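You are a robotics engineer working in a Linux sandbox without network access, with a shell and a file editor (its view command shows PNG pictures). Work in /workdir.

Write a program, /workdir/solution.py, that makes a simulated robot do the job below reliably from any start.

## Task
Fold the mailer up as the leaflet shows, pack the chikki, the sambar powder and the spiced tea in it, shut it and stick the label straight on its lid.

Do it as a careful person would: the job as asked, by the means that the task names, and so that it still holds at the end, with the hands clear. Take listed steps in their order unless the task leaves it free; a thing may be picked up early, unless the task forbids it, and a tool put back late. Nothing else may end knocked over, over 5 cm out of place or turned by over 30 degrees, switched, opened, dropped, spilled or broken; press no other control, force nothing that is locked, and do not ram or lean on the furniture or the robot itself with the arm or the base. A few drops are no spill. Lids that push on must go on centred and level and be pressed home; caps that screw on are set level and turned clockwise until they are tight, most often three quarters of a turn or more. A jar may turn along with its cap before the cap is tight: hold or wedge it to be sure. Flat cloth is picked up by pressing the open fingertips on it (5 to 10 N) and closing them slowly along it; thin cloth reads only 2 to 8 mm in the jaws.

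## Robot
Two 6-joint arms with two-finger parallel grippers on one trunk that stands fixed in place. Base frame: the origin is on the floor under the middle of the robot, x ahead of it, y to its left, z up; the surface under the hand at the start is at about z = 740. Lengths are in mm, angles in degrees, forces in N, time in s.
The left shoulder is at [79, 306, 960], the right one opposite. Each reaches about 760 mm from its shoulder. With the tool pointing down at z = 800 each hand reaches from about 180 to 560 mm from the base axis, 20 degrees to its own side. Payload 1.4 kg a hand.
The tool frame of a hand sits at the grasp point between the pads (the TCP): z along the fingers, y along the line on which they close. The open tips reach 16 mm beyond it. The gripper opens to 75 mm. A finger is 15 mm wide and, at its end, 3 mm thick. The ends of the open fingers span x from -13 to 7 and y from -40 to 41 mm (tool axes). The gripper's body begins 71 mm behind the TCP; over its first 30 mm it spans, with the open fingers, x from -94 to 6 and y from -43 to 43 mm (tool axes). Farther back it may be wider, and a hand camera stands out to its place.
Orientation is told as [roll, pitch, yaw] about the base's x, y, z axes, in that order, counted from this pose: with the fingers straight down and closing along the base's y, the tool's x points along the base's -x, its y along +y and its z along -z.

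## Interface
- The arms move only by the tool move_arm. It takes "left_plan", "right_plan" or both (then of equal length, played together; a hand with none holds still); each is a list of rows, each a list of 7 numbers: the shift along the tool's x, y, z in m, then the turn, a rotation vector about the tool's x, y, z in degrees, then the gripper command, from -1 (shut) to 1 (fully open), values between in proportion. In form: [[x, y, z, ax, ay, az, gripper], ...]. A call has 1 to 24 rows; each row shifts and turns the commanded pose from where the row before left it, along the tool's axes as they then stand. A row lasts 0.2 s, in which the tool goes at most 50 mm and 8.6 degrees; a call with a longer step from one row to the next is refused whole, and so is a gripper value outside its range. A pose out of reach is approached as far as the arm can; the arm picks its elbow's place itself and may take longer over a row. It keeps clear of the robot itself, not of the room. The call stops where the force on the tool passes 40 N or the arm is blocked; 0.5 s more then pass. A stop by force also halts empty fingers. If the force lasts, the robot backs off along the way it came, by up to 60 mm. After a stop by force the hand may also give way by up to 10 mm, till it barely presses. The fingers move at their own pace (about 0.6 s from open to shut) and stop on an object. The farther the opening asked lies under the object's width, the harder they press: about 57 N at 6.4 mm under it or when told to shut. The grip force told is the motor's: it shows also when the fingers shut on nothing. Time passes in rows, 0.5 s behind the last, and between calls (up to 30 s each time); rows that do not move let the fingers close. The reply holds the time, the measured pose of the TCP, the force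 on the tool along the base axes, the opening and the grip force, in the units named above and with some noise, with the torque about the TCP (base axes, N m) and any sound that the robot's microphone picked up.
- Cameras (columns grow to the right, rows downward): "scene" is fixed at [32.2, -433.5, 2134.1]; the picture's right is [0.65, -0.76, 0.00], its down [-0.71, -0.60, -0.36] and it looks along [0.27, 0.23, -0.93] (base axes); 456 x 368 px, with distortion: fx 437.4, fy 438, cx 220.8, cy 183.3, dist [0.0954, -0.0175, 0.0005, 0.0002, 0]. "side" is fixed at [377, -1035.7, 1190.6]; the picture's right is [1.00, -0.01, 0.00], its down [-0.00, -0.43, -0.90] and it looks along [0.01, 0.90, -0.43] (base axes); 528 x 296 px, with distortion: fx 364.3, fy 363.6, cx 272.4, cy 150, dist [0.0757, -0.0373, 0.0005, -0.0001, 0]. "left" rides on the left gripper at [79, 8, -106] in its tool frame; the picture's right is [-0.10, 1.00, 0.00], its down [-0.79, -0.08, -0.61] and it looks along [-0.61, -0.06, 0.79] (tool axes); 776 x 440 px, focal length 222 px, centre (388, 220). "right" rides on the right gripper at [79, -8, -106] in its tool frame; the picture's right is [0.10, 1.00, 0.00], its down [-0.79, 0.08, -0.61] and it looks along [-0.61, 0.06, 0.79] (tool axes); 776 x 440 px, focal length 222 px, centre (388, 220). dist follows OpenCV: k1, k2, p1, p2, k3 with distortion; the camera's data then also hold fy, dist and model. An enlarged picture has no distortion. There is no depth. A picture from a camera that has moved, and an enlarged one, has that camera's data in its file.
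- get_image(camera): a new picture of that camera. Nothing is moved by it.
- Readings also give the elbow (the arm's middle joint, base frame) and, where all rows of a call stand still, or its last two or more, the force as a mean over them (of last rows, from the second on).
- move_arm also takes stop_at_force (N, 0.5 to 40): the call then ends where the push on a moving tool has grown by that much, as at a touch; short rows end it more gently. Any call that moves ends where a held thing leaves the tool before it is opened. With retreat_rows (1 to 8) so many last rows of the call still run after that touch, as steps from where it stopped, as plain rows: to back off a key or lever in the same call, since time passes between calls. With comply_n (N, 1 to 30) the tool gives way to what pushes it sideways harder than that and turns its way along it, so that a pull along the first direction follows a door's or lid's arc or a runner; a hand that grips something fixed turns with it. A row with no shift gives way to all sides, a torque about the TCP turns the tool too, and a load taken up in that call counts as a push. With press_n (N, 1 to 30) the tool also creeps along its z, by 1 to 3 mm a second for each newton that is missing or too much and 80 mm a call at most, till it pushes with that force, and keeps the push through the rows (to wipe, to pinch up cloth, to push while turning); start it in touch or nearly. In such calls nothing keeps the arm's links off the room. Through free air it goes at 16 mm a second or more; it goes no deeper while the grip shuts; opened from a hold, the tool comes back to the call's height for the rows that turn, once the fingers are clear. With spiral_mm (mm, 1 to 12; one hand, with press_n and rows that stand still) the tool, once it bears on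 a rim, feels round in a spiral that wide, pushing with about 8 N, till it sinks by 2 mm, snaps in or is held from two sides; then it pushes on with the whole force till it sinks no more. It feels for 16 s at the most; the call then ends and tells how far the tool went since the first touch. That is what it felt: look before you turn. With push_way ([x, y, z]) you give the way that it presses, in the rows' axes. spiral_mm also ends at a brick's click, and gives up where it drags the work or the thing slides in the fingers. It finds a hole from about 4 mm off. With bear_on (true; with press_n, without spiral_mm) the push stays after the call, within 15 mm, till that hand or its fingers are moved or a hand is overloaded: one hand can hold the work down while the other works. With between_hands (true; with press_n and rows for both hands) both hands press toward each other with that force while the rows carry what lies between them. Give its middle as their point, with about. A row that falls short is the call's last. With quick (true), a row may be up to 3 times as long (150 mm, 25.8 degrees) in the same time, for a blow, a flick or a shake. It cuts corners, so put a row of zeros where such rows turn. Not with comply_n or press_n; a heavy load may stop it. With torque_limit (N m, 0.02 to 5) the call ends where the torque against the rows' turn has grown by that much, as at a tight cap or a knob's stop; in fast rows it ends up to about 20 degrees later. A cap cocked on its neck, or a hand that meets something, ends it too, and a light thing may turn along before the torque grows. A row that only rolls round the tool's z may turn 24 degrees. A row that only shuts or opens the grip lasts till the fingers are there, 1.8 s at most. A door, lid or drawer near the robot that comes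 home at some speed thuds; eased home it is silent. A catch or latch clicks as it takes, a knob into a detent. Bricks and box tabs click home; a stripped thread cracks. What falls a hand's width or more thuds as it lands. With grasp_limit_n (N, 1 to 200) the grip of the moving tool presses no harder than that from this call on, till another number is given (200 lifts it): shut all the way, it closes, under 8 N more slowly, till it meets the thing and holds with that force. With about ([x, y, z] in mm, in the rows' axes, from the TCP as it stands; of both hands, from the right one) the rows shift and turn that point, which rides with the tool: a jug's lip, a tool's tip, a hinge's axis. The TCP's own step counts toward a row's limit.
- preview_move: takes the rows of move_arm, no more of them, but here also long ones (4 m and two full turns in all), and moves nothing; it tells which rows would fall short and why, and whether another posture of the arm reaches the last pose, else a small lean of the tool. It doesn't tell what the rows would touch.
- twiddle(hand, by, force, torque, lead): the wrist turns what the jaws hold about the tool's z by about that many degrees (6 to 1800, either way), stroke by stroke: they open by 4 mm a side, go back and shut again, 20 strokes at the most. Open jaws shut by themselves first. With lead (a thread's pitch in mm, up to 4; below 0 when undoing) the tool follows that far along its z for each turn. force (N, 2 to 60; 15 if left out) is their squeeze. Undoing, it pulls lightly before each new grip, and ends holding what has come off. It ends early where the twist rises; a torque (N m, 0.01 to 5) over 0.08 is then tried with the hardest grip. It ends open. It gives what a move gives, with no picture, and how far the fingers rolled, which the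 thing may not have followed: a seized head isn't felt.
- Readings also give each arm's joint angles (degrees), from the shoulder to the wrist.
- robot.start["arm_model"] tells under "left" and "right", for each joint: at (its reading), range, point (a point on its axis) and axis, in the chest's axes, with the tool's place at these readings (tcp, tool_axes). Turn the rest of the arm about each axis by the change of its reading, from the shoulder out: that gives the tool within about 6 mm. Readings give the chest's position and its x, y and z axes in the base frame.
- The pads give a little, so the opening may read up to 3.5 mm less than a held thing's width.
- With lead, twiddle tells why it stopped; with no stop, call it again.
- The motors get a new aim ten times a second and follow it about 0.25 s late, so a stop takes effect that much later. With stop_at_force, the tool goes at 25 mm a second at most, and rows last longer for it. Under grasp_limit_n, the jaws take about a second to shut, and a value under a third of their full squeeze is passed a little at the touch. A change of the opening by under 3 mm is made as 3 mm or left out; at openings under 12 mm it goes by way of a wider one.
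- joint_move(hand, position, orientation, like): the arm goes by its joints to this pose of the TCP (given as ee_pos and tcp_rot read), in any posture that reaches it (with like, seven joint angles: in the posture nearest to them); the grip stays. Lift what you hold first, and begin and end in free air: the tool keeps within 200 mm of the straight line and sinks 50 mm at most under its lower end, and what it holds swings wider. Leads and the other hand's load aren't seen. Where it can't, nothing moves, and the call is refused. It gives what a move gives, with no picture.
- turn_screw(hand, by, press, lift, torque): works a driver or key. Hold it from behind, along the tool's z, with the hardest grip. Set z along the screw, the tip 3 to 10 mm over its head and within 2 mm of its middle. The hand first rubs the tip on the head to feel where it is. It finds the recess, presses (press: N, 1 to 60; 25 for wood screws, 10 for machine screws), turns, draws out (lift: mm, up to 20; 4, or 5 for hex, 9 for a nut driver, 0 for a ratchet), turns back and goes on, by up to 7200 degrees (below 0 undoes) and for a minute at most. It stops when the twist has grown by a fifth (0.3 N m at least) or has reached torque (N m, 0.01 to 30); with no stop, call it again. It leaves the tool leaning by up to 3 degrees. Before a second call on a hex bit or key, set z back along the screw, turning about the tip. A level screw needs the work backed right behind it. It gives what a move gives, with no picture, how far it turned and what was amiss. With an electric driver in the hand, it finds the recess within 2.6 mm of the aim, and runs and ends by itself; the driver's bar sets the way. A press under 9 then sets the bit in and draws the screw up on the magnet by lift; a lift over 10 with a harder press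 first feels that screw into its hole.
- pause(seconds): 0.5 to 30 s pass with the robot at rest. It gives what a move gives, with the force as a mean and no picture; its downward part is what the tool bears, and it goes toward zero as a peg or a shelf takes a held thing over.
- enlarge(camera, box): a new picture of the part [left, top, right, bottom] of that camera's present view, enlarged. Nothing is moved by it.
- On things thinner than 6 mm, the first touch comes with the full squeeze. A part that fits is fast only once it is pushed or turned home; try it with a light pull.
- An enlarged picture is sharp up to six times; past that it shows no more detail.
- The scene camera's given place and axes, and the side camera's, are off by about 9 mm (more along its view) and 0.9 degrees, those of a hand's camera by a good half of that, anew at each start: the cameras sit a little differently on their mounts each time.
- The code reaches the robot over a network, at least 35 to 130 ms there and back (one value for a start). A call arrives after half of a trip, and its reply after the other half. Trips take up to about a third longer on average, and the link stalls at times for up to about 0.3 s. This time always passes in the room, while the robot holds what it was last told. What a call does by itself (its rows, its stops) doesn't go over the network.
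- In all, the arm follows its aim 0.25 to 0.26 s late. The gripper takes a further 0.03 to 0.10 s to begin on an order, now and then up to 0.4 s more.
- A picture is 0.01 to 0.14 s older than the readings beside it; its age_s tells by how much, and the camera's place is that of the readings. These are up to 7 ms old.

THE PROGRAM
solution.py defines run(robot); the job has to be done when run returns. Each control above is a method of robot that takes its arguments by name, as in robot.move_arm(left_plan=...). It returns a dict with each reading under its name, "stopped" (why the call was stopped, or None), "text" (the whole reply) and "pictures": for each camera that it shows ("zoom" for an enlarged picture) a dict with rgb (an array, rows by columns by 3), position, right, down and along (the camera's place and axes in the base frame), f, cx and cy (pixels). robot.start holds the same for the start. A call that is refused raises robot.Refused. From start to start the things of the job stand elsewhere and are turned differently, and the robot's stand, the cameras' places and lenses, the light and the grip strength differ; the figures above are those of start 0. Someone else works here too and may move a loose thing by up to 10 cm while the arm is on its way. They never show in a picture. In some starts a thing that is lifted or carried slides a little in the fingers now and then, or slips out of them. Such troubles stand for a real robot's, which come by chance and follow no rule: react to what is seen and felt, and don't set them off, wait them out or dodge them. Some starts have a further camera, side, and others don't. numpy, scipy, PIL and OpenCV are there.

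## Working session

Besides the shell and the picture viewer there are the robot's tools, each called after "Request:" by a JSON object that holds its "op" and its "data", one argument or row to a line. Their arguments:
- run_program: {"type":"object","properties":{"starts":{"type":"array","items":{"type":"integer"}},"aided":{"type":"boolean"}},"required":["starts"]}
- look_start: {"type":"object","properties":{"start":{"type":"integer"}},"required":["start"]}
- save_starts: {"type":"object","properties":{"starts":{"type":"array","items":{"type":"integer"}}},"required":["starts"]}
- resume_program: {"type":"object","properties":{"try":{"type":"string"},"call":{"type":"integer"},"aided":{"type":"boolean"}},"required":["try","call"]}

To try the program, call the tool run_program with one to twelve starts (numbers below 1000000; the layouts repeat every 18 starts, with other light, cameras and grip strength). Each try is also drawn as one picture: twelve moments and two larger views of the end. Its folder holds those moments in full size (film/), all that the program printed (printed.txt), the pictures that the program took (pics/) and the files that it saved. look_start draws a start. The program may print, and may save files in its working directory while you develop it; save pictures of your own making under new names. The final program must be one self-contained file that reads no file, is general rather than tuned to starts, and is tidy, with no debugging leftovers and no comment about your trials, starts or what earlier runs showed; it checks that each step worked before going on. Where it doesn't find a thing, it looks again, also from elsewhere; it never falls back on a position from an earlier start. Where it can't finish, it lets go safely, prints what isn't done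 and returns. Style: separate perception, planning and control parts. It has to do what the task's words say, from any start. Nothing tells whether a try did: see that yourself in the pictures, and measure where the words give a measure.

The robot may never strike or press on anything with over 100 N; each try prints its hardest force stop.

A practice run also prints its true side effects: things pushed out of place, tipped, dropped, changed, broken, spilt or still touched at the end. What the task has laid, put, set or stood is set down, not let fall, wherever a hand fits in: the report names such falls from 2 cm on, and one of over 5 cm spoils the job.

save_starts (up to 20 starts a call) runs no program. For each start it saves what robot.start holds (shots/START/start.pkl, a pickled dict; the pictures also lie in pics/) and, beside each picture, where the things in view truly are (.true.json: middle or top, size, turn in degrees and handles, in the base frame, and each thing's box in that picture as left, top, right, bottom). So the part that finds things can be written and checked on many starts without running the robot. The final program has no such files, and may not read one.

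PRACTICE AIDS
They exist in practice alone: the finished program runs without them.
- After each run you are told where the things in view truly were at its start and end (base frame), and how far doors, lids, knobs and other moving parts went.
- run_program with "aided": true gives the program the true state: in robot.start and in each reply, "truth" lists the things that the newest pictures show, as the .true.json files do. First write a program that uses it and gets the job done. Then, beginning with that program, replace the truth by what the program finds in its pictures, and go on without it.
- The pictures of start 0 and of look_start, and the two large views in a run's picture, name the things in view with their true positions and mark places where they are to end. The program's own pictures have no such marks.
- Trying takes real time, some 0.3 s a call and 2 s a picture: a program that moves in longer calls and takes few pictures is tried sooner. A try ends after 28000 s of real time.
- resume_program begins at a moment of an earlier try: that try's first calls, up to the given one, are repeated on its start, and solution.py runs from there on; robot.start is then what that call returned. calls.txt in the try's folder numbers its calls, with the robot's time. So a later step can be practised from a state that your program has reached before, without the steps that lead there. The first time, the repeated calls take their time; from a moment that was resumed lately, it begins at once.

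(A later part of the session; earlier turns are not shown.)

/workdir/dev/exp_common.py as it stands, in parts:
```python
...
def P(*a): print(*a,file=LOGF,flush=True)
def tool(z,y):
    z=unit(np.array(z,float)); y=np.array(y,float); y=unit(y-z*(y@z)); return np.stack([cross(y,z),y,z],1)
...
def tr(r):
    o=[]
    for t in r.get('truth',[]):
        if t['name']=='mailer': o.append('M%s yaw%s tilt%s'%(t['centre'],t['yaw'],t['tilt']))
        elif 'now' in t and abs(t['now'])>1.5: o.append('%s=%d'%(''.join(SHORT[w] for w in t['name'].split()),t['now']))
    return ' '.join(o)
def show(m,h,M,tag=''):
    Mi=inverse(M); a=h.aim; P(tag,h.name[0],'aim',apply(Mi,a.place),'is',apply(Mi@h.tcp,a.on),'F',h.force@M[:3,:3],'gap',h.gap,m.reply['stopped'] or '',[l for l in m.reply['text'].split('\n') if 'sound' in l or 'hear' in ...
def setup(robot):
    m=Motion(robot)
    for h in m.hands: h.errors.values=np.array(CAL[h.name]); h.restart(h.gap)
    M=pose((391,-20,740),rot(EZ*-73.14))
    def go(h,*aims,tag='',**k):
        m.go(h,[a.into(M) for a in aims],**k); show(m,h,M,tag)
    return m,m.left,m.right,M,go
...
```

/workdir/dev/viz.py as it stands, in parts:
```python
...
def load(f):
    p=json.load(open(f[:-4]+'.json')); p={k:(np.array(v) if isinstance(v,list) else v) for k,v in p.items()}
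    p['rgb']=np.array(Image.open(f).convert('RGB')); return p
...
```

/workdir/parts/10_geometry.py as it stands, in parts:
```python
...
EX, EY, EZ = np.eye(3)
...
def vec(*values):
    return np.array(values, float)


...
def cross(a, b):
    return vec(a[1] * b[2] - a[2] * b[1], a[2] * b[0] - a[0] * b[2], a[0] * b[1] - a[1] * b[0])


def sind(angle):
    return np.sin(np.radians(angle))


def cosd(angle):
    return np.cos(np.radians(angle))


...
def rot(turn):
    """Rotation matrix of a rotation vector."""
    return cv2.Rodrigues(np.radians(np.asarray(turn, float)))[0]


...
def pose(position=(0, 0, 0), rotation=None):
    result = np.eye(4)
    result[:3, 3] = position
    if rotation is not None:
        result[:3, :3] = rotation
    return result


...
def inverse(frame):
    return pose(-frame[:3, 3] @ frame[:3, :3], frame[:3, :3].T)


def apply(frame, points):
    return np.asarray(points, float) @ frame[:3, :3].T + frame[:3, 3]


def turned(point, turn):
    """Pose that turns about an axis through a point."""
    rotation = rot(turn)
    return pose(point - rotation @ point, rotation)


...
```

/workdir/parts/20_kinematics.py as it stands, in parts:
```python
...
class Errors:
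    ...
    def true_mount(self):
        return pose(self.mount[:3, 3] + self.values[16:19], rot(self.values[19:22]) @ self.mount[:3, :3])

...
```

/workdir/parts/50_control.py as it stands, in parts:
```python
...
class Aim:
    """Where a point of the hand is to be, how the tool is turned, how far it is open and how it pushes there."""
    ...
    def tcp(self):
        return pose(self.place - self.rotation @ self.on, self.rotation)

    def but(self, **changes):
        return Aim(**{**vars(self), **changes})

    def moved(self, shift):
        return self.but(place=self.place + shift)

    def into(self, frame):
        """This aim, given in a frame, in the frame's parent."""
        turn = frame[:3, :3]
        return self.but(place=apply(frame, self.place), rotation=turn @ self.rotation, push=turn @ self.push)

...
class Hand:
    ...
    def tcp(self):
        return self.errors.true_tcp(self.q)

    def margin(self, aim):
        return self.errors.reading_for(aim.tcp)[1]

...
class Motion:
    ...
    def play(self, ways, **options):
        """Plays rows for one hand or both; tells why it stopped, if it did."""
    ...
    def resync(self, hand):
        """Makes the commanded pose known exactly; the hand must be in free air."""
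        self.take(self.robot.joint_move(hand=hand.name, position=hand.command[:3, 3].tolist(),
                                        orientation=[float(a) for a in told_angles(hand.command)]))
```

```bash
cd /workdir && cat parts/50_control.py dev/exp_common.py dev/e1.py build.sh dev/last.sh
```

```text
# ============================================================================
# Control
# ============================================================================

class Aim:
    """Where a point of the hand is to be, how the tool is turned, how far it is open and how it pushes there."""

    def __init__(self, place, rotation, gap=0.0, on=(0, 0, 16), push=(0, 0, 0)):
        self.on, self.gap, self.push = np.array(on, float), float(gap), np.array(push, float)
        self.place, self.rotation = np.array(place, float), rotation

    @property
    def tcp(self):
        return pose(self.place - self.rotation @ self.on, self.rotation)

    def but(self, **changes):
        return Aim(**{**vars(self), **changes})

    def moved(self, shift):
        return self.but(place=self.place + shift)

    def into(self, frame):
        """This aim, given in a frame, in the frame's parent."""
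        turn = frame[:3, :3]
        return self.but(place=apply(frame, self.place), rotation=turn @ self.rotation, push=turn @ self.push)

    def toward(self, goal, part):
        start = apply(self.tcp, goal.on)
        return Aim(start + (goal.place - start) * part,
                   self.rotation @ rot(turn_of(self.rotation.T @ goal.rotation) * part),
                   self.gap + (goal.gap - self.gap) * part, goal.on, self.push + (goal.push - self.push) * part)


def spaced(start, aims, step, turn):
    """The way through some aims, cut into rows of at most this step and turn."""
    rows = []
    for goal in aims:
        change = difference(start.tcp, goal.tcp)
        count = max(np.linalg.norm(change[:3]) / step, np.linalg.norm(change[3:]) / turn,
                    np.linalg.norm(goal.push - start.push) / 2.5, abs(goal.gap - start.gap) / max(step, 8), 0.1)
        count = int(np.ceil(count))
        rows += [start.toward(goal, (i + 1) / count) for i in range(count)]
        start = goal
    return rows


class Hand:
    """One arm: what it reads, what it was told, and where its fingers truly are."""

    FRICTION = vec(0.15, 0.4, 0.35, 0.2, 0.22, 0.15)  # how far each joint trails its command
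    STIFFNESS = vec(80, 80, 80, 11, 11, 11) * 1000 * np.pi / 180  # N mm a degree

    def __init__(self, name, start):
        self.name, self.sign = name, 1 if name == "left" else -1
        self.linkage = Linkage(start["arm_model"][name], np.array(start["chest position"]))
        self.read(start)
        self.errors = Errors(self.linkage, inverse(self.reading) @ camera_pose(start["pictures"][name]))
        self.restart(self.gap)

    def read(self, reply):
        self.reading = read_pose(reply[self.name + "_ee_pos"], reply[self.name + "_tcp_rot"])
        self.q = self.linkage.solve(self.reading)[0]
        self.force = np.array(reply[self.name + "_wrist_force"])
        self.gap = reply[self.name + "_finger_gap"]

    def restart(self, gap):
        """Takes the measured pose as the commanded one."""
        tcp = self.tcp
        self.aim = Aim(tcp[:3, 3], tcp[:3, :3], gap, (0, 0, 0))
        self.command, self.aim_q, self.lead = self.reading, self.q, np.zeros(6)

    @property
    def tcp(self):
        return self.errors.true_tcp(self.q)

    def margin(self, aim):
        return self.errors.reading_for(aim.tcp)[1]

    def row(self, aim):
        """The row that reaches an aim: each joint leads by its friction and by its share of the push."""
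        q, _ = self.errors.reading_for(aim.tcp)
        self.lead = np.clip(self.lead + 3 * (q - self.aim_q), -self.FRICTION, self.FRICTION)
        _, points, axes = self.linkage.chain(q)
        strain = np.cross(axes, aim.place - points) @ aim.push / self.STIFFNESS
        limits = self.linkage.LIMITS
        command = self.linkage.forward(np.clip(q + self.lead + strain, limits[:, 0] + 0.7, limits[:, 1] - 0.7))
        step = difference(self.command, command)
        self.command, self.aim, self.aim_q = command, aim, q
        return [*(step[:3] / 1000).tolist(), *step[3:].tolist(), float(np.clip(aim.gap / 37.5 - 1, -1, 1))]


class Motion:
    """Moves the hands along ways given as aims in the base frame."""

    def __init__(self, robot):
        self.robot = robot
        self.left, self.right = Hand("left", robot.start), Hand("right", robot.start)
        self.hands = (self.left, self.right)

    def take(self, reply):
        for hand in self.hands:
            hand.read(reply)
        self.reply = reply
        return reply

    def play(self, ways, **options):
        """Plays rows for one hand or both; tells why it stopped, if it did."""
        length = max(len(way) for way in ways.values())
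        for first in range(0, length, 24):
            plans = {}
            for hand, way in ways.items():
                rows = (way + [way[-1]] * length)[first:min(length, first + 24)]
                plans[hand.name + "_plan"] = [hand.row(aim) for aim in rows]
            reply = self.take(self.robot.move_arm(**plans, **options))
            if reply["stopped"]:
                for hand in ways:
                    hand.restart(hand.aim.gap)
                return reply["stopped"]
        return None

    def go(self, hand, aims, step=35, turn=6, **options):
        return self.play({hand: spaced(hand.aim, aims, step, turn)}, **options)

    def resync(self, hand):
        """Makes the commanded pose known exactly; the hand must be in free air."""
        self.take(self.robot.joint_move(hand=hand.name, position=hand.command[:3, 3].tolist(),
                                        orientation=[float(a) for a in told_angles(hand.command)]))


np.set_printoptions(precision=1,suppress=True,linewidth=200)
CAL= {'left': [0.51, 0.72, -0.3, -2.32, -3.45, 4.43, -8.36, 3.98, 3.54, 0.36, -0.9, 0.25, 0.5, 1.64, 2.31, 1.49, 3.57, -3.14, -6.59, -0.68, -0.44, 0.12], 'right': [0.24, 0.01, -0.23, -0.56, -1.32, 1.16, -2.23, -0.15, 1.7, -0.17, -0.32, 0.12, 0.24, 1.57, 2.58, 0.43, 11.13, 4.84, -1.42, -0.14, -0.04, 0.51]}
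LOGF=open('log.txt','w')
def P(*a): print(*a,file=LOGF,flush=True)
def tool(z,y):
    z=unit(np.array(z,float)); y=np.array(y,float); y=unit(y-z*(y@z)); return np.stack([cross(y,z),y,z],1)
def at(point,R,on=(0,0,16)): return pose(np.array(point,float)-R@np.array(on,float),R)
SHORT={'mailer':'','left':'L','right':'R','front':'f','back':'b','wall':'','ear':'ear','outer':'out','inner':'in','top':'top','lid':'lid','wing':'w','tuck':'tuck','flap':''}
def tr(r):
    o=[]
    for t in r.get('truth',[]):
        if t['name']=='mailer': o.append('M%s yaw%s tilt%s'%(t['centre'],t['yaw'],t['tilt']))
        elif 'now' in t and abs(t['now'])>1.5: o.append('%s=%d'%(''.join(SHORT[w] for w in t['name'].split()),t['now']))
    return ' '.join(o)
def show(m,h,M,tag=''):
    Mi=inverse(M); a=h.aim; P(tag,h.name[0],'aim',apply(Mi,a.place),'is',apply(Mi@h.tcp,a.on),'F',h.force@M[:3,:3],'gap',h.gap,m.reply['stopped'] or '',[l for l in m.reply['text'].split('\n') if 'sound' in l or 'hear' in l] or '',tr(m.reply))
def setup(robot):
    m=Motion(robot)
    for h in m.hands: h.errors.values=np.array(CAL[h.name]); h.restart(h.gap)
    M=pose((391,-20,740),rot(EZ*-73.14))
    def go(h,*aims,tag='',**k):
        m.go(h,[a.into(M) for a in aims],**k); show(m,h,M,tag)
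    return m,m.left,m.right,M,go
def mailer_of(r):
    T={t['name']:t for t in r['truth']}; t=T['mailer']; return pose((*t['centre'][:2],740),rot(EZ*t['yaw']))
def run(robot):
    m,L,R,M,go=setup(robot)
    m.resync(R)
    def R_(t): return tool((0,-sind(t),-cosd(t)),(0,1,0))
    A=lambda gap:(0,gap/2,16)
    for lim,press,turn,top in ((8,14,6,24),(12,18,3,36)):
        b=Aim((40,-48,60),R_(-4),75,A(75))
        go(R,b,b.but(place=(40,-48,14)))
        go(R,b.but(place=(40,-48,5)),b.but(place=(40,-48,4),push=(0,0,-press)),step=5)
        c=b.but(place=(40,-48,4),push=(0,0,-press),on=A(71),gap=0)
        m.play({R:[c.into(M)]*8},grasp_limit_n=lim); show(m,R,M); P(m.reply['right_grip_force'])
        robot.enlarge(camera='right',box=[290,160,480,268])
        for t in (12,top):
            go(R,c.but(rotation=R_(t),on=A(R.gap)),turn=turn,tag=t); P(m.reply['right_grip_force'],apply(inverse(M)@R.tcp,(0,-R.gap/2,16)))
            robot.enlarge(camera='right',box=[290,160,480,268])
        m.play({R:[R.aim.but(gap=75,on=A(75),push=(0,0,-3))]*4},grasp_limit_n=200); show(m,R,M)
        go(R,R.aim.but(push=(0,0,0)).moved((0,0,30)).into(inverse(M)),Aim((40,-90,80),R_(0),75))
        r=robot.get_image(camera='right'); P(tr(r)); M[:]=mailer_of(r)
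#!/bin/bash
# usage: build.sh [extra files appended]
cd /workdir; cat parts/*.py "$@" > solution.py; python3 -c "import ast;ast.parse(open('solution.py').read())"
#!/bin/bash
# show log and montage of the last run: last.sh [cols] [width] [skip]
cd /workdir; d=$(ls -d runs/* | tail -1); date +%T; cut -c1-260 $d/log.txt; tail -3 $d/printed.txt | cut -c1-300
n=$(ls $d/pics/*.png | grep -v /000_ | wc -l); [ $n -gt 0 ] && python3 dev/viz.py viz/m.png ${1:-3} ${2:-480} $(ls $d/pics/*.png | grep -v /000_ | tail -n +$((${3:-0}+1))); true
```

View /workdir/start0/pics/000_scene.png

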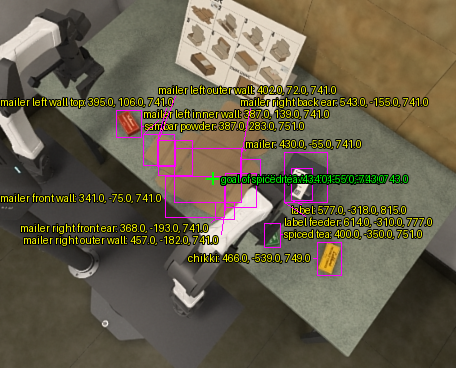

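```bash
cd /workdir && ls runs runs/011_start10 runs/011_start10/film viz && cat runs/011_start10/log.txt && cat runs/011_start10/calls.txt | cut -c1-200
```

```text
runs:
002_start9
003_start13
004_start4
005_start10
006_start10
007_start10
008_start10
009_start10
010_start10
011_start10

runs/011_start10:
calls.txt
film
film.png
log.txt
pics
printed.txt
solution.py

runs/011_start10/film:
00_0s.png
01_0s.png
02_7s.png
03_7s.png
04_12s.png
05_12s.png
06_19s.png
07_19s.png
08_24s.png
09_24s.png
10_27s.png
11_27s.png

viz:
cal_006.pkl
leaf.png
m.png
maps.png
ortho.npy
ortho.png
scenes0.png
scenes1.png
 r aim [ 40. -48.  14.] is [ 40.4 -50.8  13.5] F [-0.1  0.   0.7] gap 74.9   M[391.0, -20.0, 741.0] yaw-73.0 tilt0
 r aim [ 40. -48.   4.] is [ 42.3 -54.4   3.4] F [ 0.7  3.  15.9] gap 74.5   M[391.0, -20.0, 741.0] yaw-73.0 tilt0
 r aim [ 40. -48.   4.] is [ 43.  -56.1   2.7] F [ 0.1 -1.3 15.6] gap 66.8   M[390.0, -20.0, 742.0] yaw-73.0 tilt0
10.0
12 r aim [ 40. -48.   4.] is [ 44.  -55.9   3.7] F [ 0.5 -3.3 12.4] gap 66.1   M[390.0, -20.0, 741.0] yaw-73.0 tilt0 f=17
5.7 [  43.3 -120.5   19.3]
24 r aim [ 40. -48.   4.] is [ 43.9 -50.1   0.5] F [ 0.5 -3.  13.6] gap 48.6   M[390.0, -20.0, 742.0] yaw-73.0 tilt0 f=7
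0.0 [  43.3 -102.2   24.4]
 r aim [ 40. -48.   4.] is [ 41.7 -59.6   5.8] F [1.  1.6 3.8] gap 74.9   M[390.0, -20.0, 742.0] yaw-73.0 tilt0 f=7
 r aim [ 40. -90.  80.] is [ 39.3 -89.6  77.4] F [-0.9  2.3  0.6] gap 74.9   M[390.0, -20.0, 742.0] yaw-73.0 tilt0 f=7
M[390.0, -20.0, 742.0] yaw-73.0 tilt0 f=7
 r aim [ 40. -48.  14.] is [ 39.5 -51.1  12.3] F [ 1.4 -1.6  0.9] gap 74.9   M[390.0, -20.0, 742.0] yaw-73.0 tilt0 f=7
 r aim [ 40. -48.   4.] is [ 43.1 -56.7   1.8] F [ 0.4  2.9 22. ] gap 74.5   M[390.0, -20.0, 742.0] yaw-73.0 tilt0 f=7
 r aim [ 40. -48.   4.] is [ 42.3 -56.7   2.2] F [ 0.8 -2.9 20.4] gap 66.1   M[389.0, -21.0, 742.0] yaw-73.0 tilt0 f=7
13.4
12 r aim [ 40. -48.   4.] is [ 42.9 -56.    3.1] F [ 1.2 -3.3 19. ] gap 65.1   M[389.0, -21.0, 741.0] yaw-73.0 tilt0 f=24
7.7 [  42.1 -119.8   18.4]
36 r aim [ 40.  -84.2  34.1] is [ 40.  -84.2  34.1] F [-0.2  1.4  1. ] gap 60.9 stopped in row 4 (right hand): the force on the tool passed its limit at 40 N (the readings are from after the stop); the commanded pose is now the measured one  M[391.0, -20.0, 742.0] yaw-73.0 tilt0 f=10
0.0 [  39.7 -118.4   30.7]
 r aim [ 40.  -84.2  34.1] is [ 44.8 -85.6  25.2] F [-0.2  1.8 -0.3] gap 74.9   M[392.0, -20.0, 742.0] yaw-73.0 tilt0 f=10
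 r aim [ 40. -90.  80.] is [ 42.4 -86.9  74.4] F [ 0.2 -2.4 -0.8] gap 74.9   M[392.0, -20.0, 742.0] yaw-73.0 tilt0 f=10
M[392.0, -20.0, 742.0] yaw-73.0 tilt0 f=10
1 0.8 s joint_move
2 4.4 s move_arm
3 6.5 s move_arm
4 8.7 s move_arm
5 8.8 s enlarge
6 10.0 s move_arm
7 10.0 s enlarge
8 11.6 s move_arm
9 11.7 s enlarge
10 13.1 s move_arm
11 14.8 s move_arm
12 14.9 s get_image
13 16.1 s move_arm
14 18.7 s move_arm
15 20.9 s move_arm
16 20.9 s enlarge
17 22.7 s move_arm
18 22.8 s enlarge
19 24.1 s move_arm
20 24.2 s enlarge
21 25.6 s move_arm
22 27.4 s move_arm
23 27.4 s get_image
```

View /workdir/viz/leaf.png

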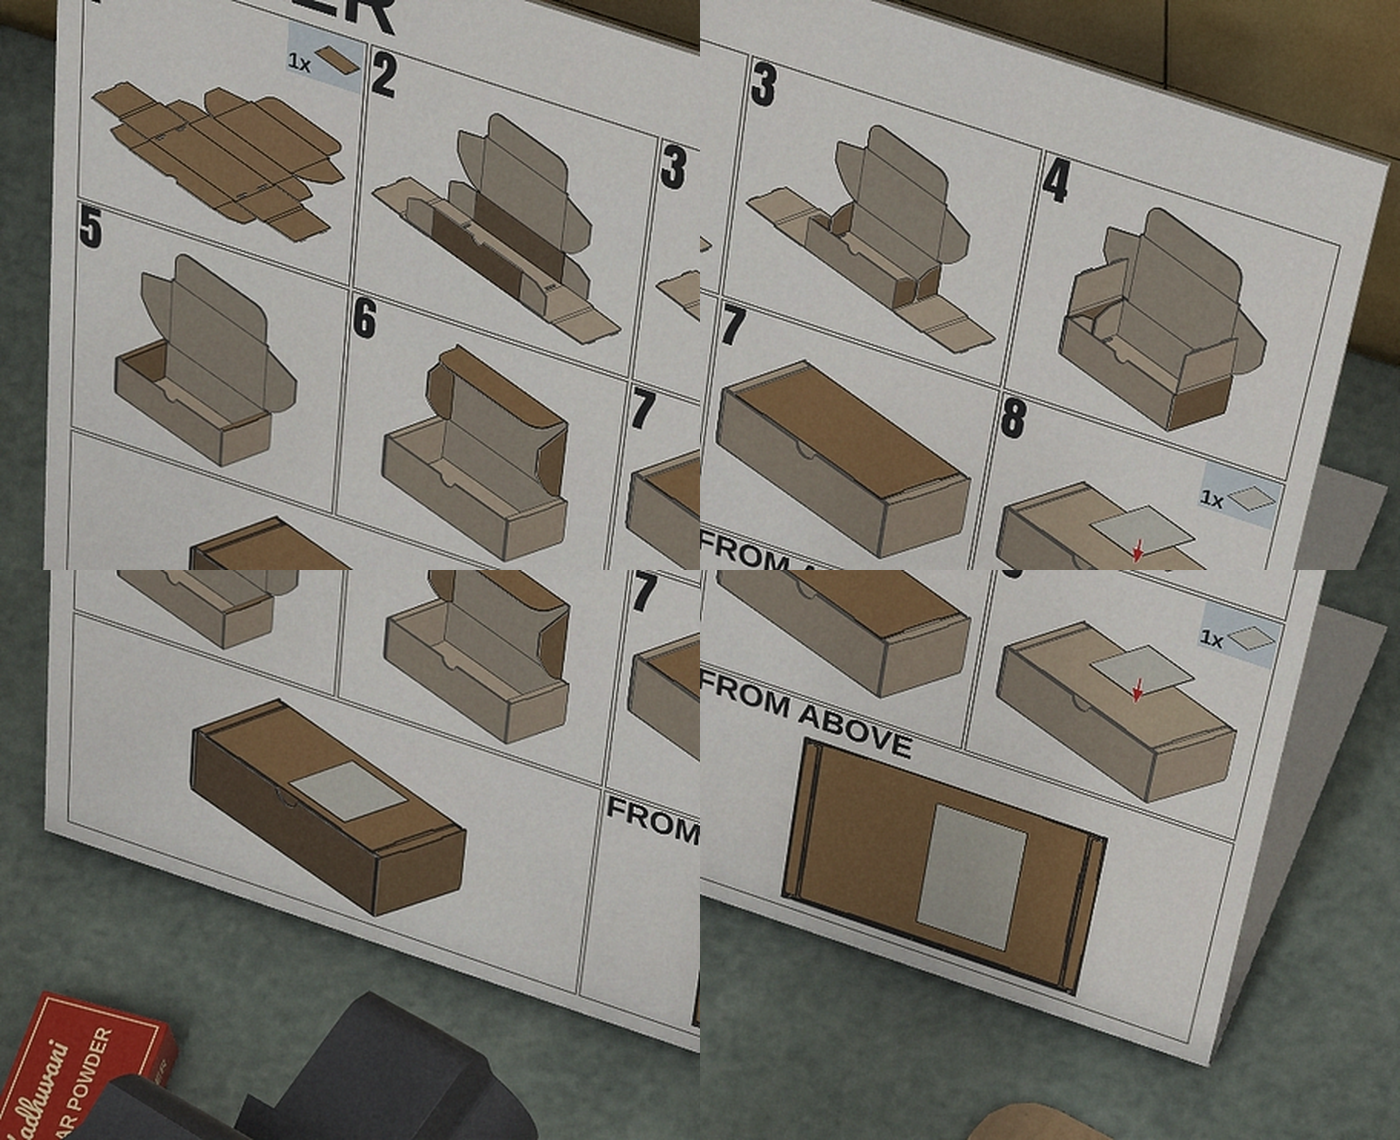

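View /workdir/runs/011_start10/film.png

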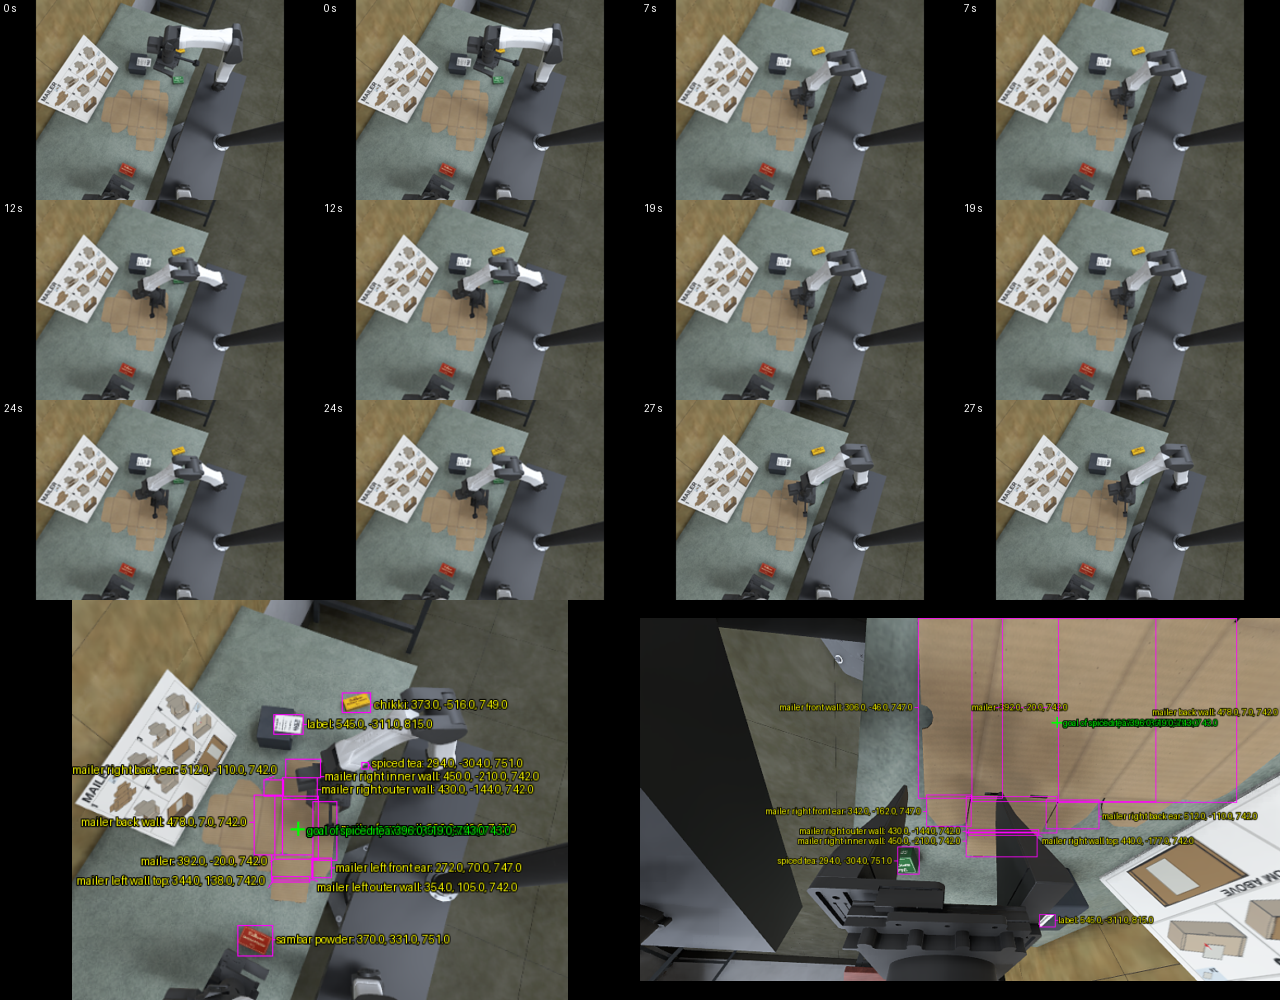

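View /workdir/viz/maps.png

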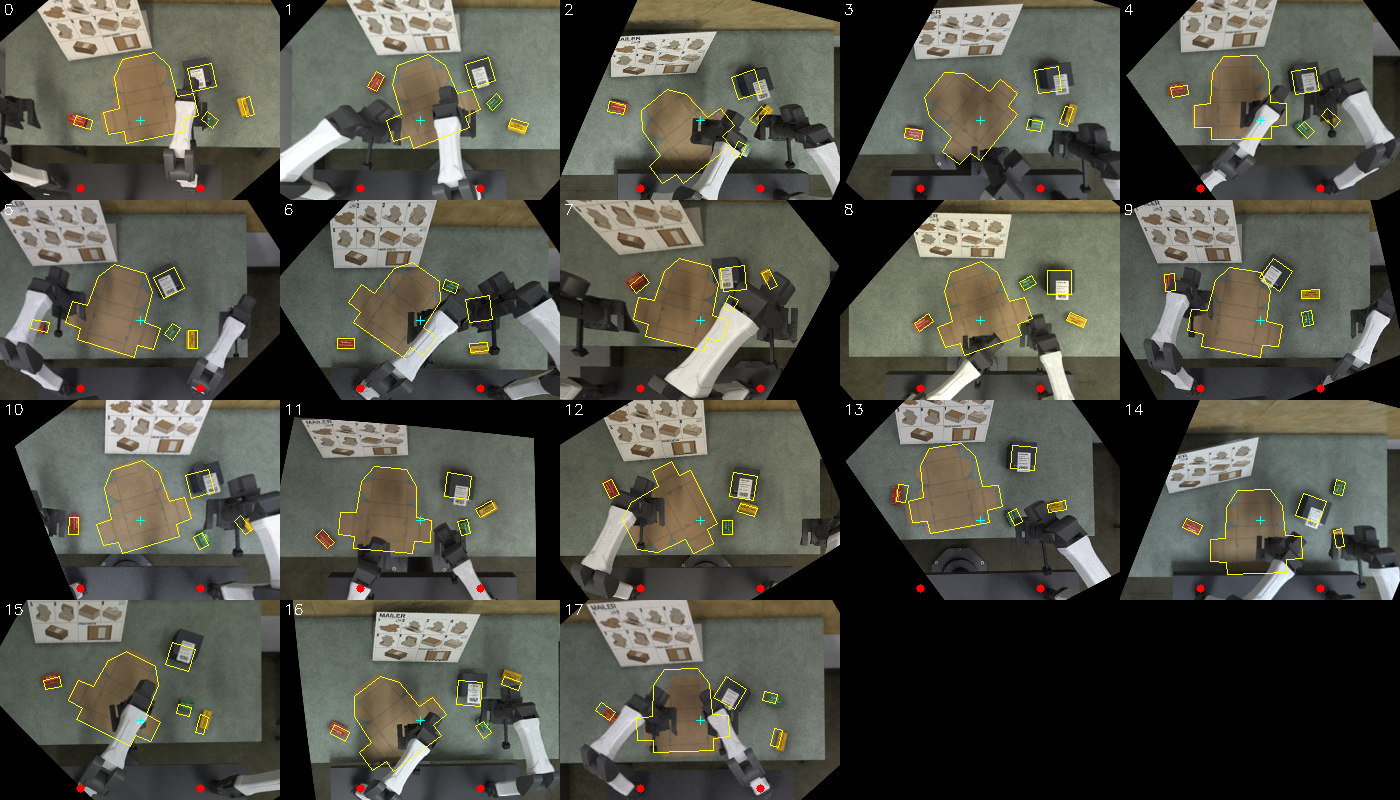

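```bash
cd /workdir && cat > parts/15_mailer.py <<'EOF'
# ============================================================================
# The mailer: x along its length, y toward the lid, z up from the table
# ============================================================================

CARD = 3.0
SIDES = (1, -1)


class Panel:
    """A panel of the flat blank: its parent, a point of its crease, the way out from there, and its outline."""

    def __init__(self, parent, crease, out, outline):
        self.parent, self.crease, self.out = parent, vec(*crease, CARD / 2), vec(*out, 0)
        self.axis, self.outline = cross(self.out, EZ), np.array(outline, float)

    def bend(self, angle):
        return turned(self.crease, self.axis * angle)


def mirrored(half, axis):
    """An outline from one half of it."""
    flip = vec(-1, 1) if axis == 0 else vec(1, -1)
    return list(half) + [point * flip for point in np.array(half, float)[::-1]]


def make_panels():
    notch = [(11 * cosd(a), -121.3 + 11 * sind(a)) for a in (0, 36, 72)]
    corner = [(60.3 + 22 * cosd(a), 271.8 + 22 * sind(a)) for a in (0, 30, 60, 90)]
    ear = np.array([(94.8, 62), (146, 62), (150, 66), (150, 103.5), (125, 117.7), (94.8, 120)])
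    wing = np.array([(87, 124), (103.5, 129.7), (114, 137), (125, 149.5), (135, 163), (140.8, 173.5), (140.8, 211.5),
                     (87, 230.5)])
    panels = {
        "base": Panel(None, (0, 0), (1, 0), mirrored([(98.2, -59), (98.2, 59)], 0)),
        "front": Panel("base", (0, -59), (0, -1), mirrored([(94.8, -59), (94.8, -121.3)] + notch, 0)),
        "back": Panel("base", (0, 59), (0, 1), mirrored([(94.8, 59), (94.8, 121.7)], 0)),
        "lid": Panel("back", (0, 121.7), (0, 1), mirrored([(87, 121.7), (87, 236.6)], 0)),
        "flap": Panel("lid", (0, 236.6), (0, 1), mirrored([(82.3, 236.6)] + corner, 0)),
    }
    for s in SIDES:
        def strip(parent, half):
            return Panel(parent, (s * half[0][0], 0), (s, 0), mirrored([(s * x, y) for x, y in half], 1))

        panels["front ear", s] = Panel("front", (s * 94.8, -91), (s, 0), ear * (s, -1))
        panels["back ear", s] = Panel("back", (s * 94.8, 91), (s, 0), ear * (s, 1))
        panels["wing", s] = Panel("lid", (s * 87, 177), (s, 0), wing * (s, 1))
        panels["outer", s] = strip("base", [(98.2, 60.3), (161.2, 60.3)])
        panels["top", s] = strip(("outer", s), [(161.2, 56.4), (168.1, 56.4)])
        panels["inner", s] = strip(("top", s), [(168.1, 56.2), (229.5, 52.5), (229.5, 42), (232, 42), (232, 20),
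                                                (229.5, 20)])
    return panels


PANELS = make_panels()


def placed(name, angles):
    """The pose that takes a panel from the flat blank to where these crease angles put it."""
    panel = PANELS[name]
    if panel.parent is None:
        return np.eye(4)
    return placed(panel.parent, angles) @ panel.bend(angles.get(name, 0.0))


EOF
cat >> dev/exp_common.py <<'EOF'
NAMES={'mailer front wall':'front','mailer back wall':'back','mailer lid':'lid','mailer tuck flap':'flap'}
for s_,w_ in ((1,'right'),(-1,'left')):
    NAMES.update({f'mailer {w_} front ear':('front ear',s_),f'mailer {w_} back ear':('back ear',s_),f'mailer {w_} outer wall':('outer',s_),f'mailer {w_} wall top':('top',s_),f'mailer {w_} inner wall':('inner',s_),f'mailer {w_} lid wing':('wing',s_),f'mailer {w_} wing':('wing',s_)})
ANG={}
def upd(r,M=None):
    for t in r.get('truth',[]):
        if t['name'] in NAMES and 'now' in t: ANG[NAMES[t['name']]]=t['now']
        if t['name']=='mailer' and M is not None: M[:]=pose((*t['centre'][:2],740),rot(EZ*t['yaw']))
EOF
python3 - <<'EOF'
import json,glob
s=set()
for f in glob.glob('/workdir/shots/*/pics/*.true.json'):
    d=json.load(open(f))
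    for t in (d if isinstance(d,list) else d.get('things',[])): s.add(t['name'])
print(s); print(json.dumps(d)[:1500])
EOF
cat > dev/e1.py <<'EOF'
def run(robot):
    m,L,R,M,go=setup(robot)
    m.resync(R)
    def R_(t): return tool((0,-sind(t),-cosd(t)),(0,1,0))
    A=lambda gap:(0,gap/2,16)
    lim,press=10,13
    b=Aim((40,-48,60),R_(-4),75,A(75))
    go(R,b,b.but(place=(40,-48,14)))
    go(R,b.but(place=(40,-48,5)),b.but(place=(40,-48,4),push=(0,0,-press)),step=5)
    c=b.but(place=(40,-48,4),push=(0,0,-press),on=A(71),gap=0)
    m.play({R:[c.into(M)]*8},grasp_limit_n=lim); show(m,R,M); P(m.reply['right_grip_force'])
    for t in (4,10,10,16,22,28,34,40):
        go(R,c.but(rotation=R_(t),on=A(R.gap)),turn=3,tag=t,grasp_limit_n=lim); P(m.reply['right_grip_force'],apply(inverse(M)@R.tcp,(0,-R.gap/2,16)))
        if m.reply['stopped'] or R.gap<55: break
    m.play({R:[R.aim.but(gap=75,on=A(75),push=(0,0,-3))]*4},grasp_limit_n=200); show(m,R,M)
    go(R,R.aim.but(push=(0,0,0)).moved((0,0,30)).into(inverse(M)),Aim((40,-90,90),R_(0),75))
    r=robot.get_image(camera='right'); P(tr(r)); upd(r,M)
    th=ANG['front']
    if th<18: return
    g=Aim((40,-59-40,1.5),tool((0,1,0),(0,0,1)),26)
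    def G(th,**k):
        a=g.but(**k).into(placed('front',{'front':th}))
        if th<45: a=a.but(rotation=g.into(placed('front',{'front':45})).rotation)
        return a
    go(R,G(th).moved((0,-30,40)),G(th).moved((0,-22,22)),G(th))
    m.play({R:[G(max(th,40),gap=0).into(M)]*3}); show(m,R,M)
    for top in (70,90,100,110):
        go(R,*[G(a,gap=0).but(push=(0,0,-2)) for a in np.arange(max(th,40),top+1,5)],tag=top)
        m.play({R:[G(top-8,gap=50).into(M)]*3}); show(m,R,M)
        r=robot.get_image(camera='right'); P(tr(r)); upd(r,M); th=ANG['front']
        go(R,G(th,gap=50),G(th,gap=0))
    go(R,G(th,gap=0).moved((0,0,30)),step=5,tag='lift')
    r=robot.get_image(camera='scene'); P(tr(r))
    go(R,G(th,gap=0).moved((0,0,90)),step=8,tag='lift')
    r=robot.get_image(camera='scene'); P(tr(r)); P(r['truth'])
    go(R,G(th,gap=0),step=8)
    go(R,G(th,gap=40),G(th,gap=40).moved((0,0,60)))
    r=robot.get_image(camera='right'); P(tr(r))
EOF
./build.sh dev/exp_common.py dev/e1.py
```

```text
{'mailer right inner wall', 'mailer left inner wall', 'mailer', 'mailer left front ear', 'mailer left wall top', 'mailer tuck flap', 'mailer inside', 'label feeder', 'mailer right outer wall', 'mailer lid', 'mailer left lid wing', 'mailer left back ear', 'mailer front wall', 'mailer right wall top', 'sambar powder', 'mailer right lid wing', 'mailer right front ear', 'mailer right back ear', 'chikki', 'label', 'mailer back wall', 'mailer left outer wall', 'spiced tea'}
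{"time_s": 0.0, "things": [{"name": "mailer", "centre": [424.0, -67.0, 741.0], "size": [196.0, 118.0, 3.0], "yaw": -70.0, "tilt": 0, "foot_top_z": [740.0, 743.0], "box": [276, 162, 401, 249]}, {"name": "chikki", "centre": [374.0, -493.0, 749.0], "size": [90.0, 42.0, 18.0], "yaw": -108.0, "tilt": 0, "foot_top_z": [740.0, 758.0], "box": [59, 226, 140, 252]}, {"name": "mailer inside", "top": [428.0, -66.0, 743.0], "size": [152.0, 91.0], "yaw": -70.0}, {"name": "sambar powder", "centre": [593.0, 218.0, 751.0], "size": [85.0, 48.0, 22.0], "yaw": 149.0, "tilt": 0, "foot_top_z": [740.0, 762.0], "box": [488, 234, 512, 252]}, {"name": "spiced tea", "centre": [491.0, -373.0, 751.0], "size": [70.0, 48.0, 22.0], "yaw": -46.0, "tilt": 0, "foot_top_z": [740.0, 762.0], "box": [189, 252, 227, 286]}, {"name": "label", "centre": [601.0, -313.0, 815.0], "size": [60.0, 90.0, 0.0], "yaw": -73.0, "tilt": 0, "foot_top_z": [814.0, 816.0]}, {"name": "mailer right front ear", "centre": [382.0, -212.0, 741.0], "handles": [[392.0, -230.0, 741.0]], "moves": "turns", "axis": [-0.94, -0.34, 0.0], "pivot": [371.0, -188.0, 741.0], "now": -0.0, "shut_open": [90.0, 0.0], "box": [234, 192, 275, 227]}, {"name": "mailer left front ear", "centre": [299.0, 16.0, 741.0], "handles": [[295.0, 37.0, 741.0]], "moves": "turns", "axis": [0.94, 0.34, 0.0], "pivot": [306.0, -9.0, 741.0], "now": -0.0, "shut_open": [90.0, 0.0], "box": [340, 118, 392, 162]}, {"name": "mailer left outer wall", "centre": [380.0, 55.0, 741.0], "m
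```

Request:
{"op": "run_program", "data": {
  "starts": [10],
  "aided": true
}}

```text
start 10: the program ran to its end; ended at 15 s after 9 calls; force stops 0; side effects: none; picture: runs/012_start10/film.png
truly, at the start (base frame, mm): mailer middle [391.0, -20.0, 741.0], turned -73.0 degrees; chikki middle [373.0, -516.0, 749.0], turned -139.0 degrees; mailer inside top [395.0, -19.0, 743.0], turned -73.0 degrees; sambar powder middle [370.0, 331.0, 751.0], turned 179.0 degrees; spiced tea middle [294.0, -304.0, 751.0], turned -154.0 degrees; label middle [545.0, -311.0, 815.0], turned -74.0 degrees; mailer right front ear middle [341.0, -162.0, 741.0], turned to -0.0 degrees (shut 90.0, open 0.0); mailer right wall top middle [439.0, -178.0, 741.0], turned to 0.0 degrees (shut 90.0, open 0.0); mailer right inner wall middle [449.0, -210.0, 741.0], turned to 0.0 degrees (shut 90.0, open 0.0); mailer right outer wall middle [429.0, -144.0, 741.0], turned to -0.0 degrees (shut 90.0, open 0.0); mailer left inner wall middle [333.0, 170.0, 741.0], turned to 0.0 degrees (shut 90.0, open 0.0); mailer front wall middle [304.0, -46.0, 741.0], turned to 0.0 degrees (shut 90.0, open 0.0); mailer left wall top middle [343.0, 138.0, 741.0], turned to 0.0 degrees (shut 90.0, open 0.0); mailer right back ear middle [511.0, -110.0, 741.0], turned to 0.0 degrees (shut 90.0, open 0.0); label feeder middle [581.0, -300.0, 777.0], turned -74.0 degrees; mailer left outer wall middle [353.0, 104.0, 741.0], turned to -0.0 degrees (shut 90.0, open 0.0)
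truly, at the end (base frame, mm): mailer middle [390.0, -20.0, 742.0], turned -73.0 degrees; chikki middle [373.0, -516.0, 749.0], turned -139.0 degrees; mailer inside top [394.0, -19.0, 743.0], turned -73.0 degrees; sambar powder middle [370.0, 331.0, 751.0], turned 179.0 degrees; spiced tea middle [294.0, -304.0, 751.0], turned -154.0 degrees; label middle [545.0, -311.0, 815.0], turned -74.0 degrees; mailer front wall middle [304.0, -46.0, 742.0], turned to 0.1 degrees (shut 90.0, open 0.0); mailer right front ear middle [340.0, -162.0, 742.0], turned to 0.0 degrees (shut 90.0, open 0.0); mailer right outer wall middle [428.0, -145.0, 742.0], turned to 0.1 degrees (shut 90.0, open 0.0); mailer right wall top middle [438.0, -178.0, 742.0], turned to -0.0 degrees (shut 90.0, open 0.0); mailer left front ear middle [270.0, 70.0, 742.0], turned to 0.0 degrees (shut 90.0, open 0.0); mailer right inner wall middle [448.0, -211.0, 742.0], turned to -0.0 degrees (shut 90.0, open 0.0); mailer back wall middle [477.0, 6.0, 742.0], turned to -0.0 degrees (shut 90.0, open 0.0); mailer left outer wall middle [353.0, 104.0, 742.0], turned to 0.0 degrees (shut 90.0, open 0.0); mailer right back ear middle [511.0, -110.0, 742.0], turned to 0.0 degrees (shut 90.0, open 0.0); mailer left wall top middle [343.0, 138.0, 742.0], turned to -0.0 degrees (shut 90.0, open 0.0)
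truly, parts that move: mailer right front ear turns from 90 (shut) to 0 (open) degrees: -0 at the start, -0 to -0 on the way, 0 at the end; mailer right wall top turns from 90 (shut) to 0 (open) degrees: 0 at the start, 0 to 0 on the way, -0 at the end; mailer right inner wall turns from 90 (shut) to 0 (open) degrees: 0 at the start, 0 to 0 on the way, -0 at the end; mailer right outer wall turns from 90 (shut) to 0 (open) degrees: -0 at the start, -0 to 0.1 on the way, 0.1 at the end; mailer left inner wall turns from 90 (shut) to 0 (open) degrees: 0 at the start, 0 to 0 on the way, 0 at the end; mailer front wall turns from 90 (shut) to 0 (open) degrees: 0 at the start, 0 to 8.2 on the way, 0.1 at the end; mailer left wall top turns from 90 (shut) to 0 (open) degrees: 0 at the start, 0 to 0 on the way, -0 at the end; mailer right back ear turns from 90 (shut) to 0 (open) degrees: 0 at the start, 0 to 0 on the way, 0 at the end
```

```bash
cd /workdir && dev/last.sh
```

```text
07:25:08
 r aim [ 40. -48.  14.] is [ 40.4 -50.8  13.5] F [-0.1  0.   0.7] gap 74.9   M[391.0, -20.0, 741.0] yaw-73.0 tilt0
 r aim [ 40. -48.   4.] is [ 42.4 -54.1   3.9] F [ 2.4  0.4 16.3] gap 74.5   M[391.0, -20.0, 741.0] yaw-73.0 tilt0
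 r aim [ 40. -48.   4.] is [ 43.1 -56.    2.8] F [ 0.6 -1.  15.5] gap 66.5   M[390.0, -20.0, 742.0] yaw-73.0 tilt0
8.0
4 r aim [ 40. -48.   4.] is [ 44.3 -57.2   3.3] F [ 1.5 -5.8 16.6] gap 66.1   M[390.0, -20.0, 741.0] yaw-73.0 tilt0 f=8
6.5 [  43.5 -123.1    9.9]
10 r aim [ 40. -48.   4.] is [ 42.6 -51.4   2. ] F [ 1.9 -0.9 13.2] gap 46.9   M[390.0, -20.0, 742.0] yaw-73.0 tilt0
0.0 [  42.2 -106.9   12.5]
 r aim [ 40. -48.   4.] is [ 41.4 -59.2   4.8] F [ 2.5 -1.   5.9] gap 74.5   M[390.0, -20.0, 742.0] yaw-73.0 tilt0
 r aim [ 40. -90.  90.] is [ 38.7 -89.6  87.9] F [-0.3  2.2 -0.8] gap 74.9   M[390.0, -20.0, 742.0] yaw-73.0 tilt0
M[390.0, -20.0, 742.0] yaw-73.0 tilt0
```

```bash
cd /workdir && cat > dev/e1.py <<'EOF'
def run(robot):
    m,L,R,M,go=setup(robot)
    m.resync(R); m.resync(L)
    def R_(t): return tool((0,-sind(t),-cosd(t)),(0,1,0))
    A=lambda gap:(0,gap/2,16)
    # observer
    ob=Aim((-15,-135,12),tool((0.45,0,-1),(0,-1,0)),75)
    P(L.margin(ob.into(M)))
    go(L,ob.moved((-60,0,100)),ob.moved((-60,0,0)))
    def zoom(p):
        C=L.tcp@L.errors.true_mount(); c=apply(inverse(C)@M,p); u,v=388+222*c[0]/c[2],220+222*c[1]/c[2]
        robot.enlarge(camera='left',box=[int(u-32),int(v-18),int(u+32),int(v+18)])
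    def quiet(h,*aims,**k): m.go(h,[a.into(M) for a in aims],**k)
    for i,(lim,press,t0) in enumerate(((10,13,-4),(10,13,-2),(10,13,-7),(16,16,-4),(6,13,-4),(16,10,-4))):
        b=Aim((50,-48,40),R_(t0),75,A(75))
        quiet(R,b,b.but(place=(50,-48,14)))
        quiet(R,b.but(place=(50,-48,5)),b.but(place=(50,-48,4),push=(0,0,-press)),step=5)
        c=b.but(place=(50,-48,4),push=(0,0,-press),on=A(71),gap=0)
        m.play({R:[c.into(M)]*8},grasp_limit_n=lim); P('--',lim,press,t0,'gap',R.gap,m.reply['right_grip_force'],apply(inverse(M)@R.tcp,A(R.gap)),apply(inverse(M)@R.tcp,(0,-R.gap/2,16)))
        if i in(0,1,2): zoom((50,-121,5))
        quiet(R,c.but(rotation=R_(6),on=A(R.gap)),turn=6)
        for k in range(6):
            upd(m.reply); P(k,ANG['front'],R.gap,m.reply['right_grip_force'],apply(inverse(M)@R.tcp,(0,-R.gap/2,16)))
            if k==0 and i in(0,1,2): zoom((50,-121,10))
            if R.gap<60: break
            m.play({R:[R.aim]})
        m.play({R:[R.aim.but(gap=75,on=A(75),push=(0,0,-3))]*4},grasp_limit_n=200)
        quiet(R,R.aim.but(push=(0,0,0)).moved((0,0,30)).into(inverse(M))); upd(m.reply,M); P(tr(m.reply))
        if m.reply['stopped']: m.resync(R)
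EOF
./build.sh dev/exp_common.py dev/e1.py
```

```text
(no output)
```

Request:
{"op": "run_program", "data": {
  "starts": [10],
  "aided": true
}}

```text
start 10: the program ran to its end; ended at 82 s after 69 calls; force stops 0; side effects: none; picture: runs/013_start10/film.png
truly, at the start (base frame, mm): mailer middle [391.0, -20.0, 741.0], turned -73.0 degrees; chikki middle [373.0, -516.0, 749.0], turned -139.0 degrees; mailer inside top [395.0, -19.0, 743.0], turned -73.0 degrees; sambar powder middle [370.0, 331.0, 751.0], turned 179.0 degrees; spiced tea middle [294.0, -304.0, 751.0], turned -154.0 degrees; label middle [545.0, -311.0, 815.0], turned -74.0 degrees; mailer right front ear middle [341.0, -162.0, 741.0], turned to -0.0 degrees (shut 90.0, open 0.0); mailer right wall top middle [439.0, -178.0, 741.0], turned to 0.0 degrees (shut 90.0, open 0.0); mailer right inner wall middle [449.0, -210.0, 741.0], turned to 0.0 degrees (shut 90.0, open 0.0); mailer right outer wall middle [429.0, -144.0, 741.0], turned to -0.0 degrees (shut 90.0, open 0.0); mailer left inner wall middle [333.0, 170.0, 741.0], turned to 0.0 degrees (shut 90.0, open 0.0); mailer front wall middle [304.0, -46.0, 741.0], turned to 0.0 degrees (shut 90.0, open 0.0); mailer left wall top middle [343.0, 138.0, 741.0], turned to 0.0 degrees (shut 90.0, open 0.0); mailer right back ear middle [511.0, -110.0, 741.0], turned to 0.0 degrees (shut 90.0, open 0.0); label feeder middle [581.0, -300.0, 777.0], turned -74.0 degrees; mailer left outer wall middle [353.0, 104.0, 741.0], turned to -0.0 degrees (shut 90.0, open 0.0)
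truly, at the end (base frame, mm): mailer middle [390.0, -20.0, 742.0], turned -73.0 degrees; chikki middle [373.0, -516.0, 749.0], turned -139.0 degrees; mailer inside top [393.0, -19.0, 743.0], turned -73.0 degrees; sambar powder middle [370.0, 331.0, 751.0], turned 179.0 degrees; spiced tea middle [294.0, -304.0, 751.0], turned -154.0 degrees; label middle [545.0, -311.0, 815.0], turned -74.0 degrees; mailer front wall middle [303.0, -46.0, 742.0], turned to 0.0 degrees (shut 90.0, open 0.0); mailer right front ear middle [340.0, -162.0, 742.0], turned to 0.2 degrees (shut 90.0, open 0.0); mailer right outer wall middle [428.0, -144.0, 742.0], turned to 0.1 degrees (shut 90.0, open 0.0); mailer left front ear middle [269.0, 70.0, 742.0], turned to 0.0 degrees (shut 90.0, open 0.0); mailer right wall top middle [438.0, -178.0, 742.0], turned to -0.0 degrees (shut 90.0, open 0.0); mailer right inner wall middle [448.0, -211.0, 742.0], turned to -0.0 degrees (shut 90.0, open 0.0); mailer back wall middle [476.0, 6.0, 742.0], turned to -0.0 degrees (shut 90.0, open 0.0); mailer right back ear middle [510.0, -110.0, 742.0], turned to 0.0 degrees (shut 90.0, open 0.0); mailer left outer wall middle [352.0, 104.0, 742.0], turned to 0.0 degrees (shut 90.0, open 0.0); mailer left wall top middle [342.0, 138.0, 742.0], turned to -0.0 degrees (shut 90.0, open 0.0)
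truly, parts that move: mailer right front ear turns from 90 (shut) to 0 (open) degrees: -0 at the start, -0 to 0.2 on the way, 0.2 at the end; mailer right wall top turns from 90 (shut) to 0 (open) degrees: 0 at the start, 0 to 0 on the way, -0 at the end; mailer right inner wall turns from 90 (shut) to 0 (open) degrees: 0 at the start, 0 to 0 on the way, -0 at the end; mailer right outer wall turns from 90 (shut) to 0 (open) degrees: -0 at the start, -0 to 0.1 on the way, 0.1 at the end; mailer left inner wall turns from 90 (shut) to 0 (open) degrees: 0 at the start, 0 to 0 on the way, 0 at the end; mailer front wall turns from 90 (shut) to 0 (open) degrees: 0 at the start, 0 to 11.2 on the way, 0 at the end; mailer left wall top turns from 90 (shut) to 0 (open) degrees: 0 at the start, 0 to 0 on the way, -0 at the end; mailer right back ear turns from 90 (shut) to 0 (open) degrees: 0 at the start, 0 to 0 on the way, 0 at the end
```

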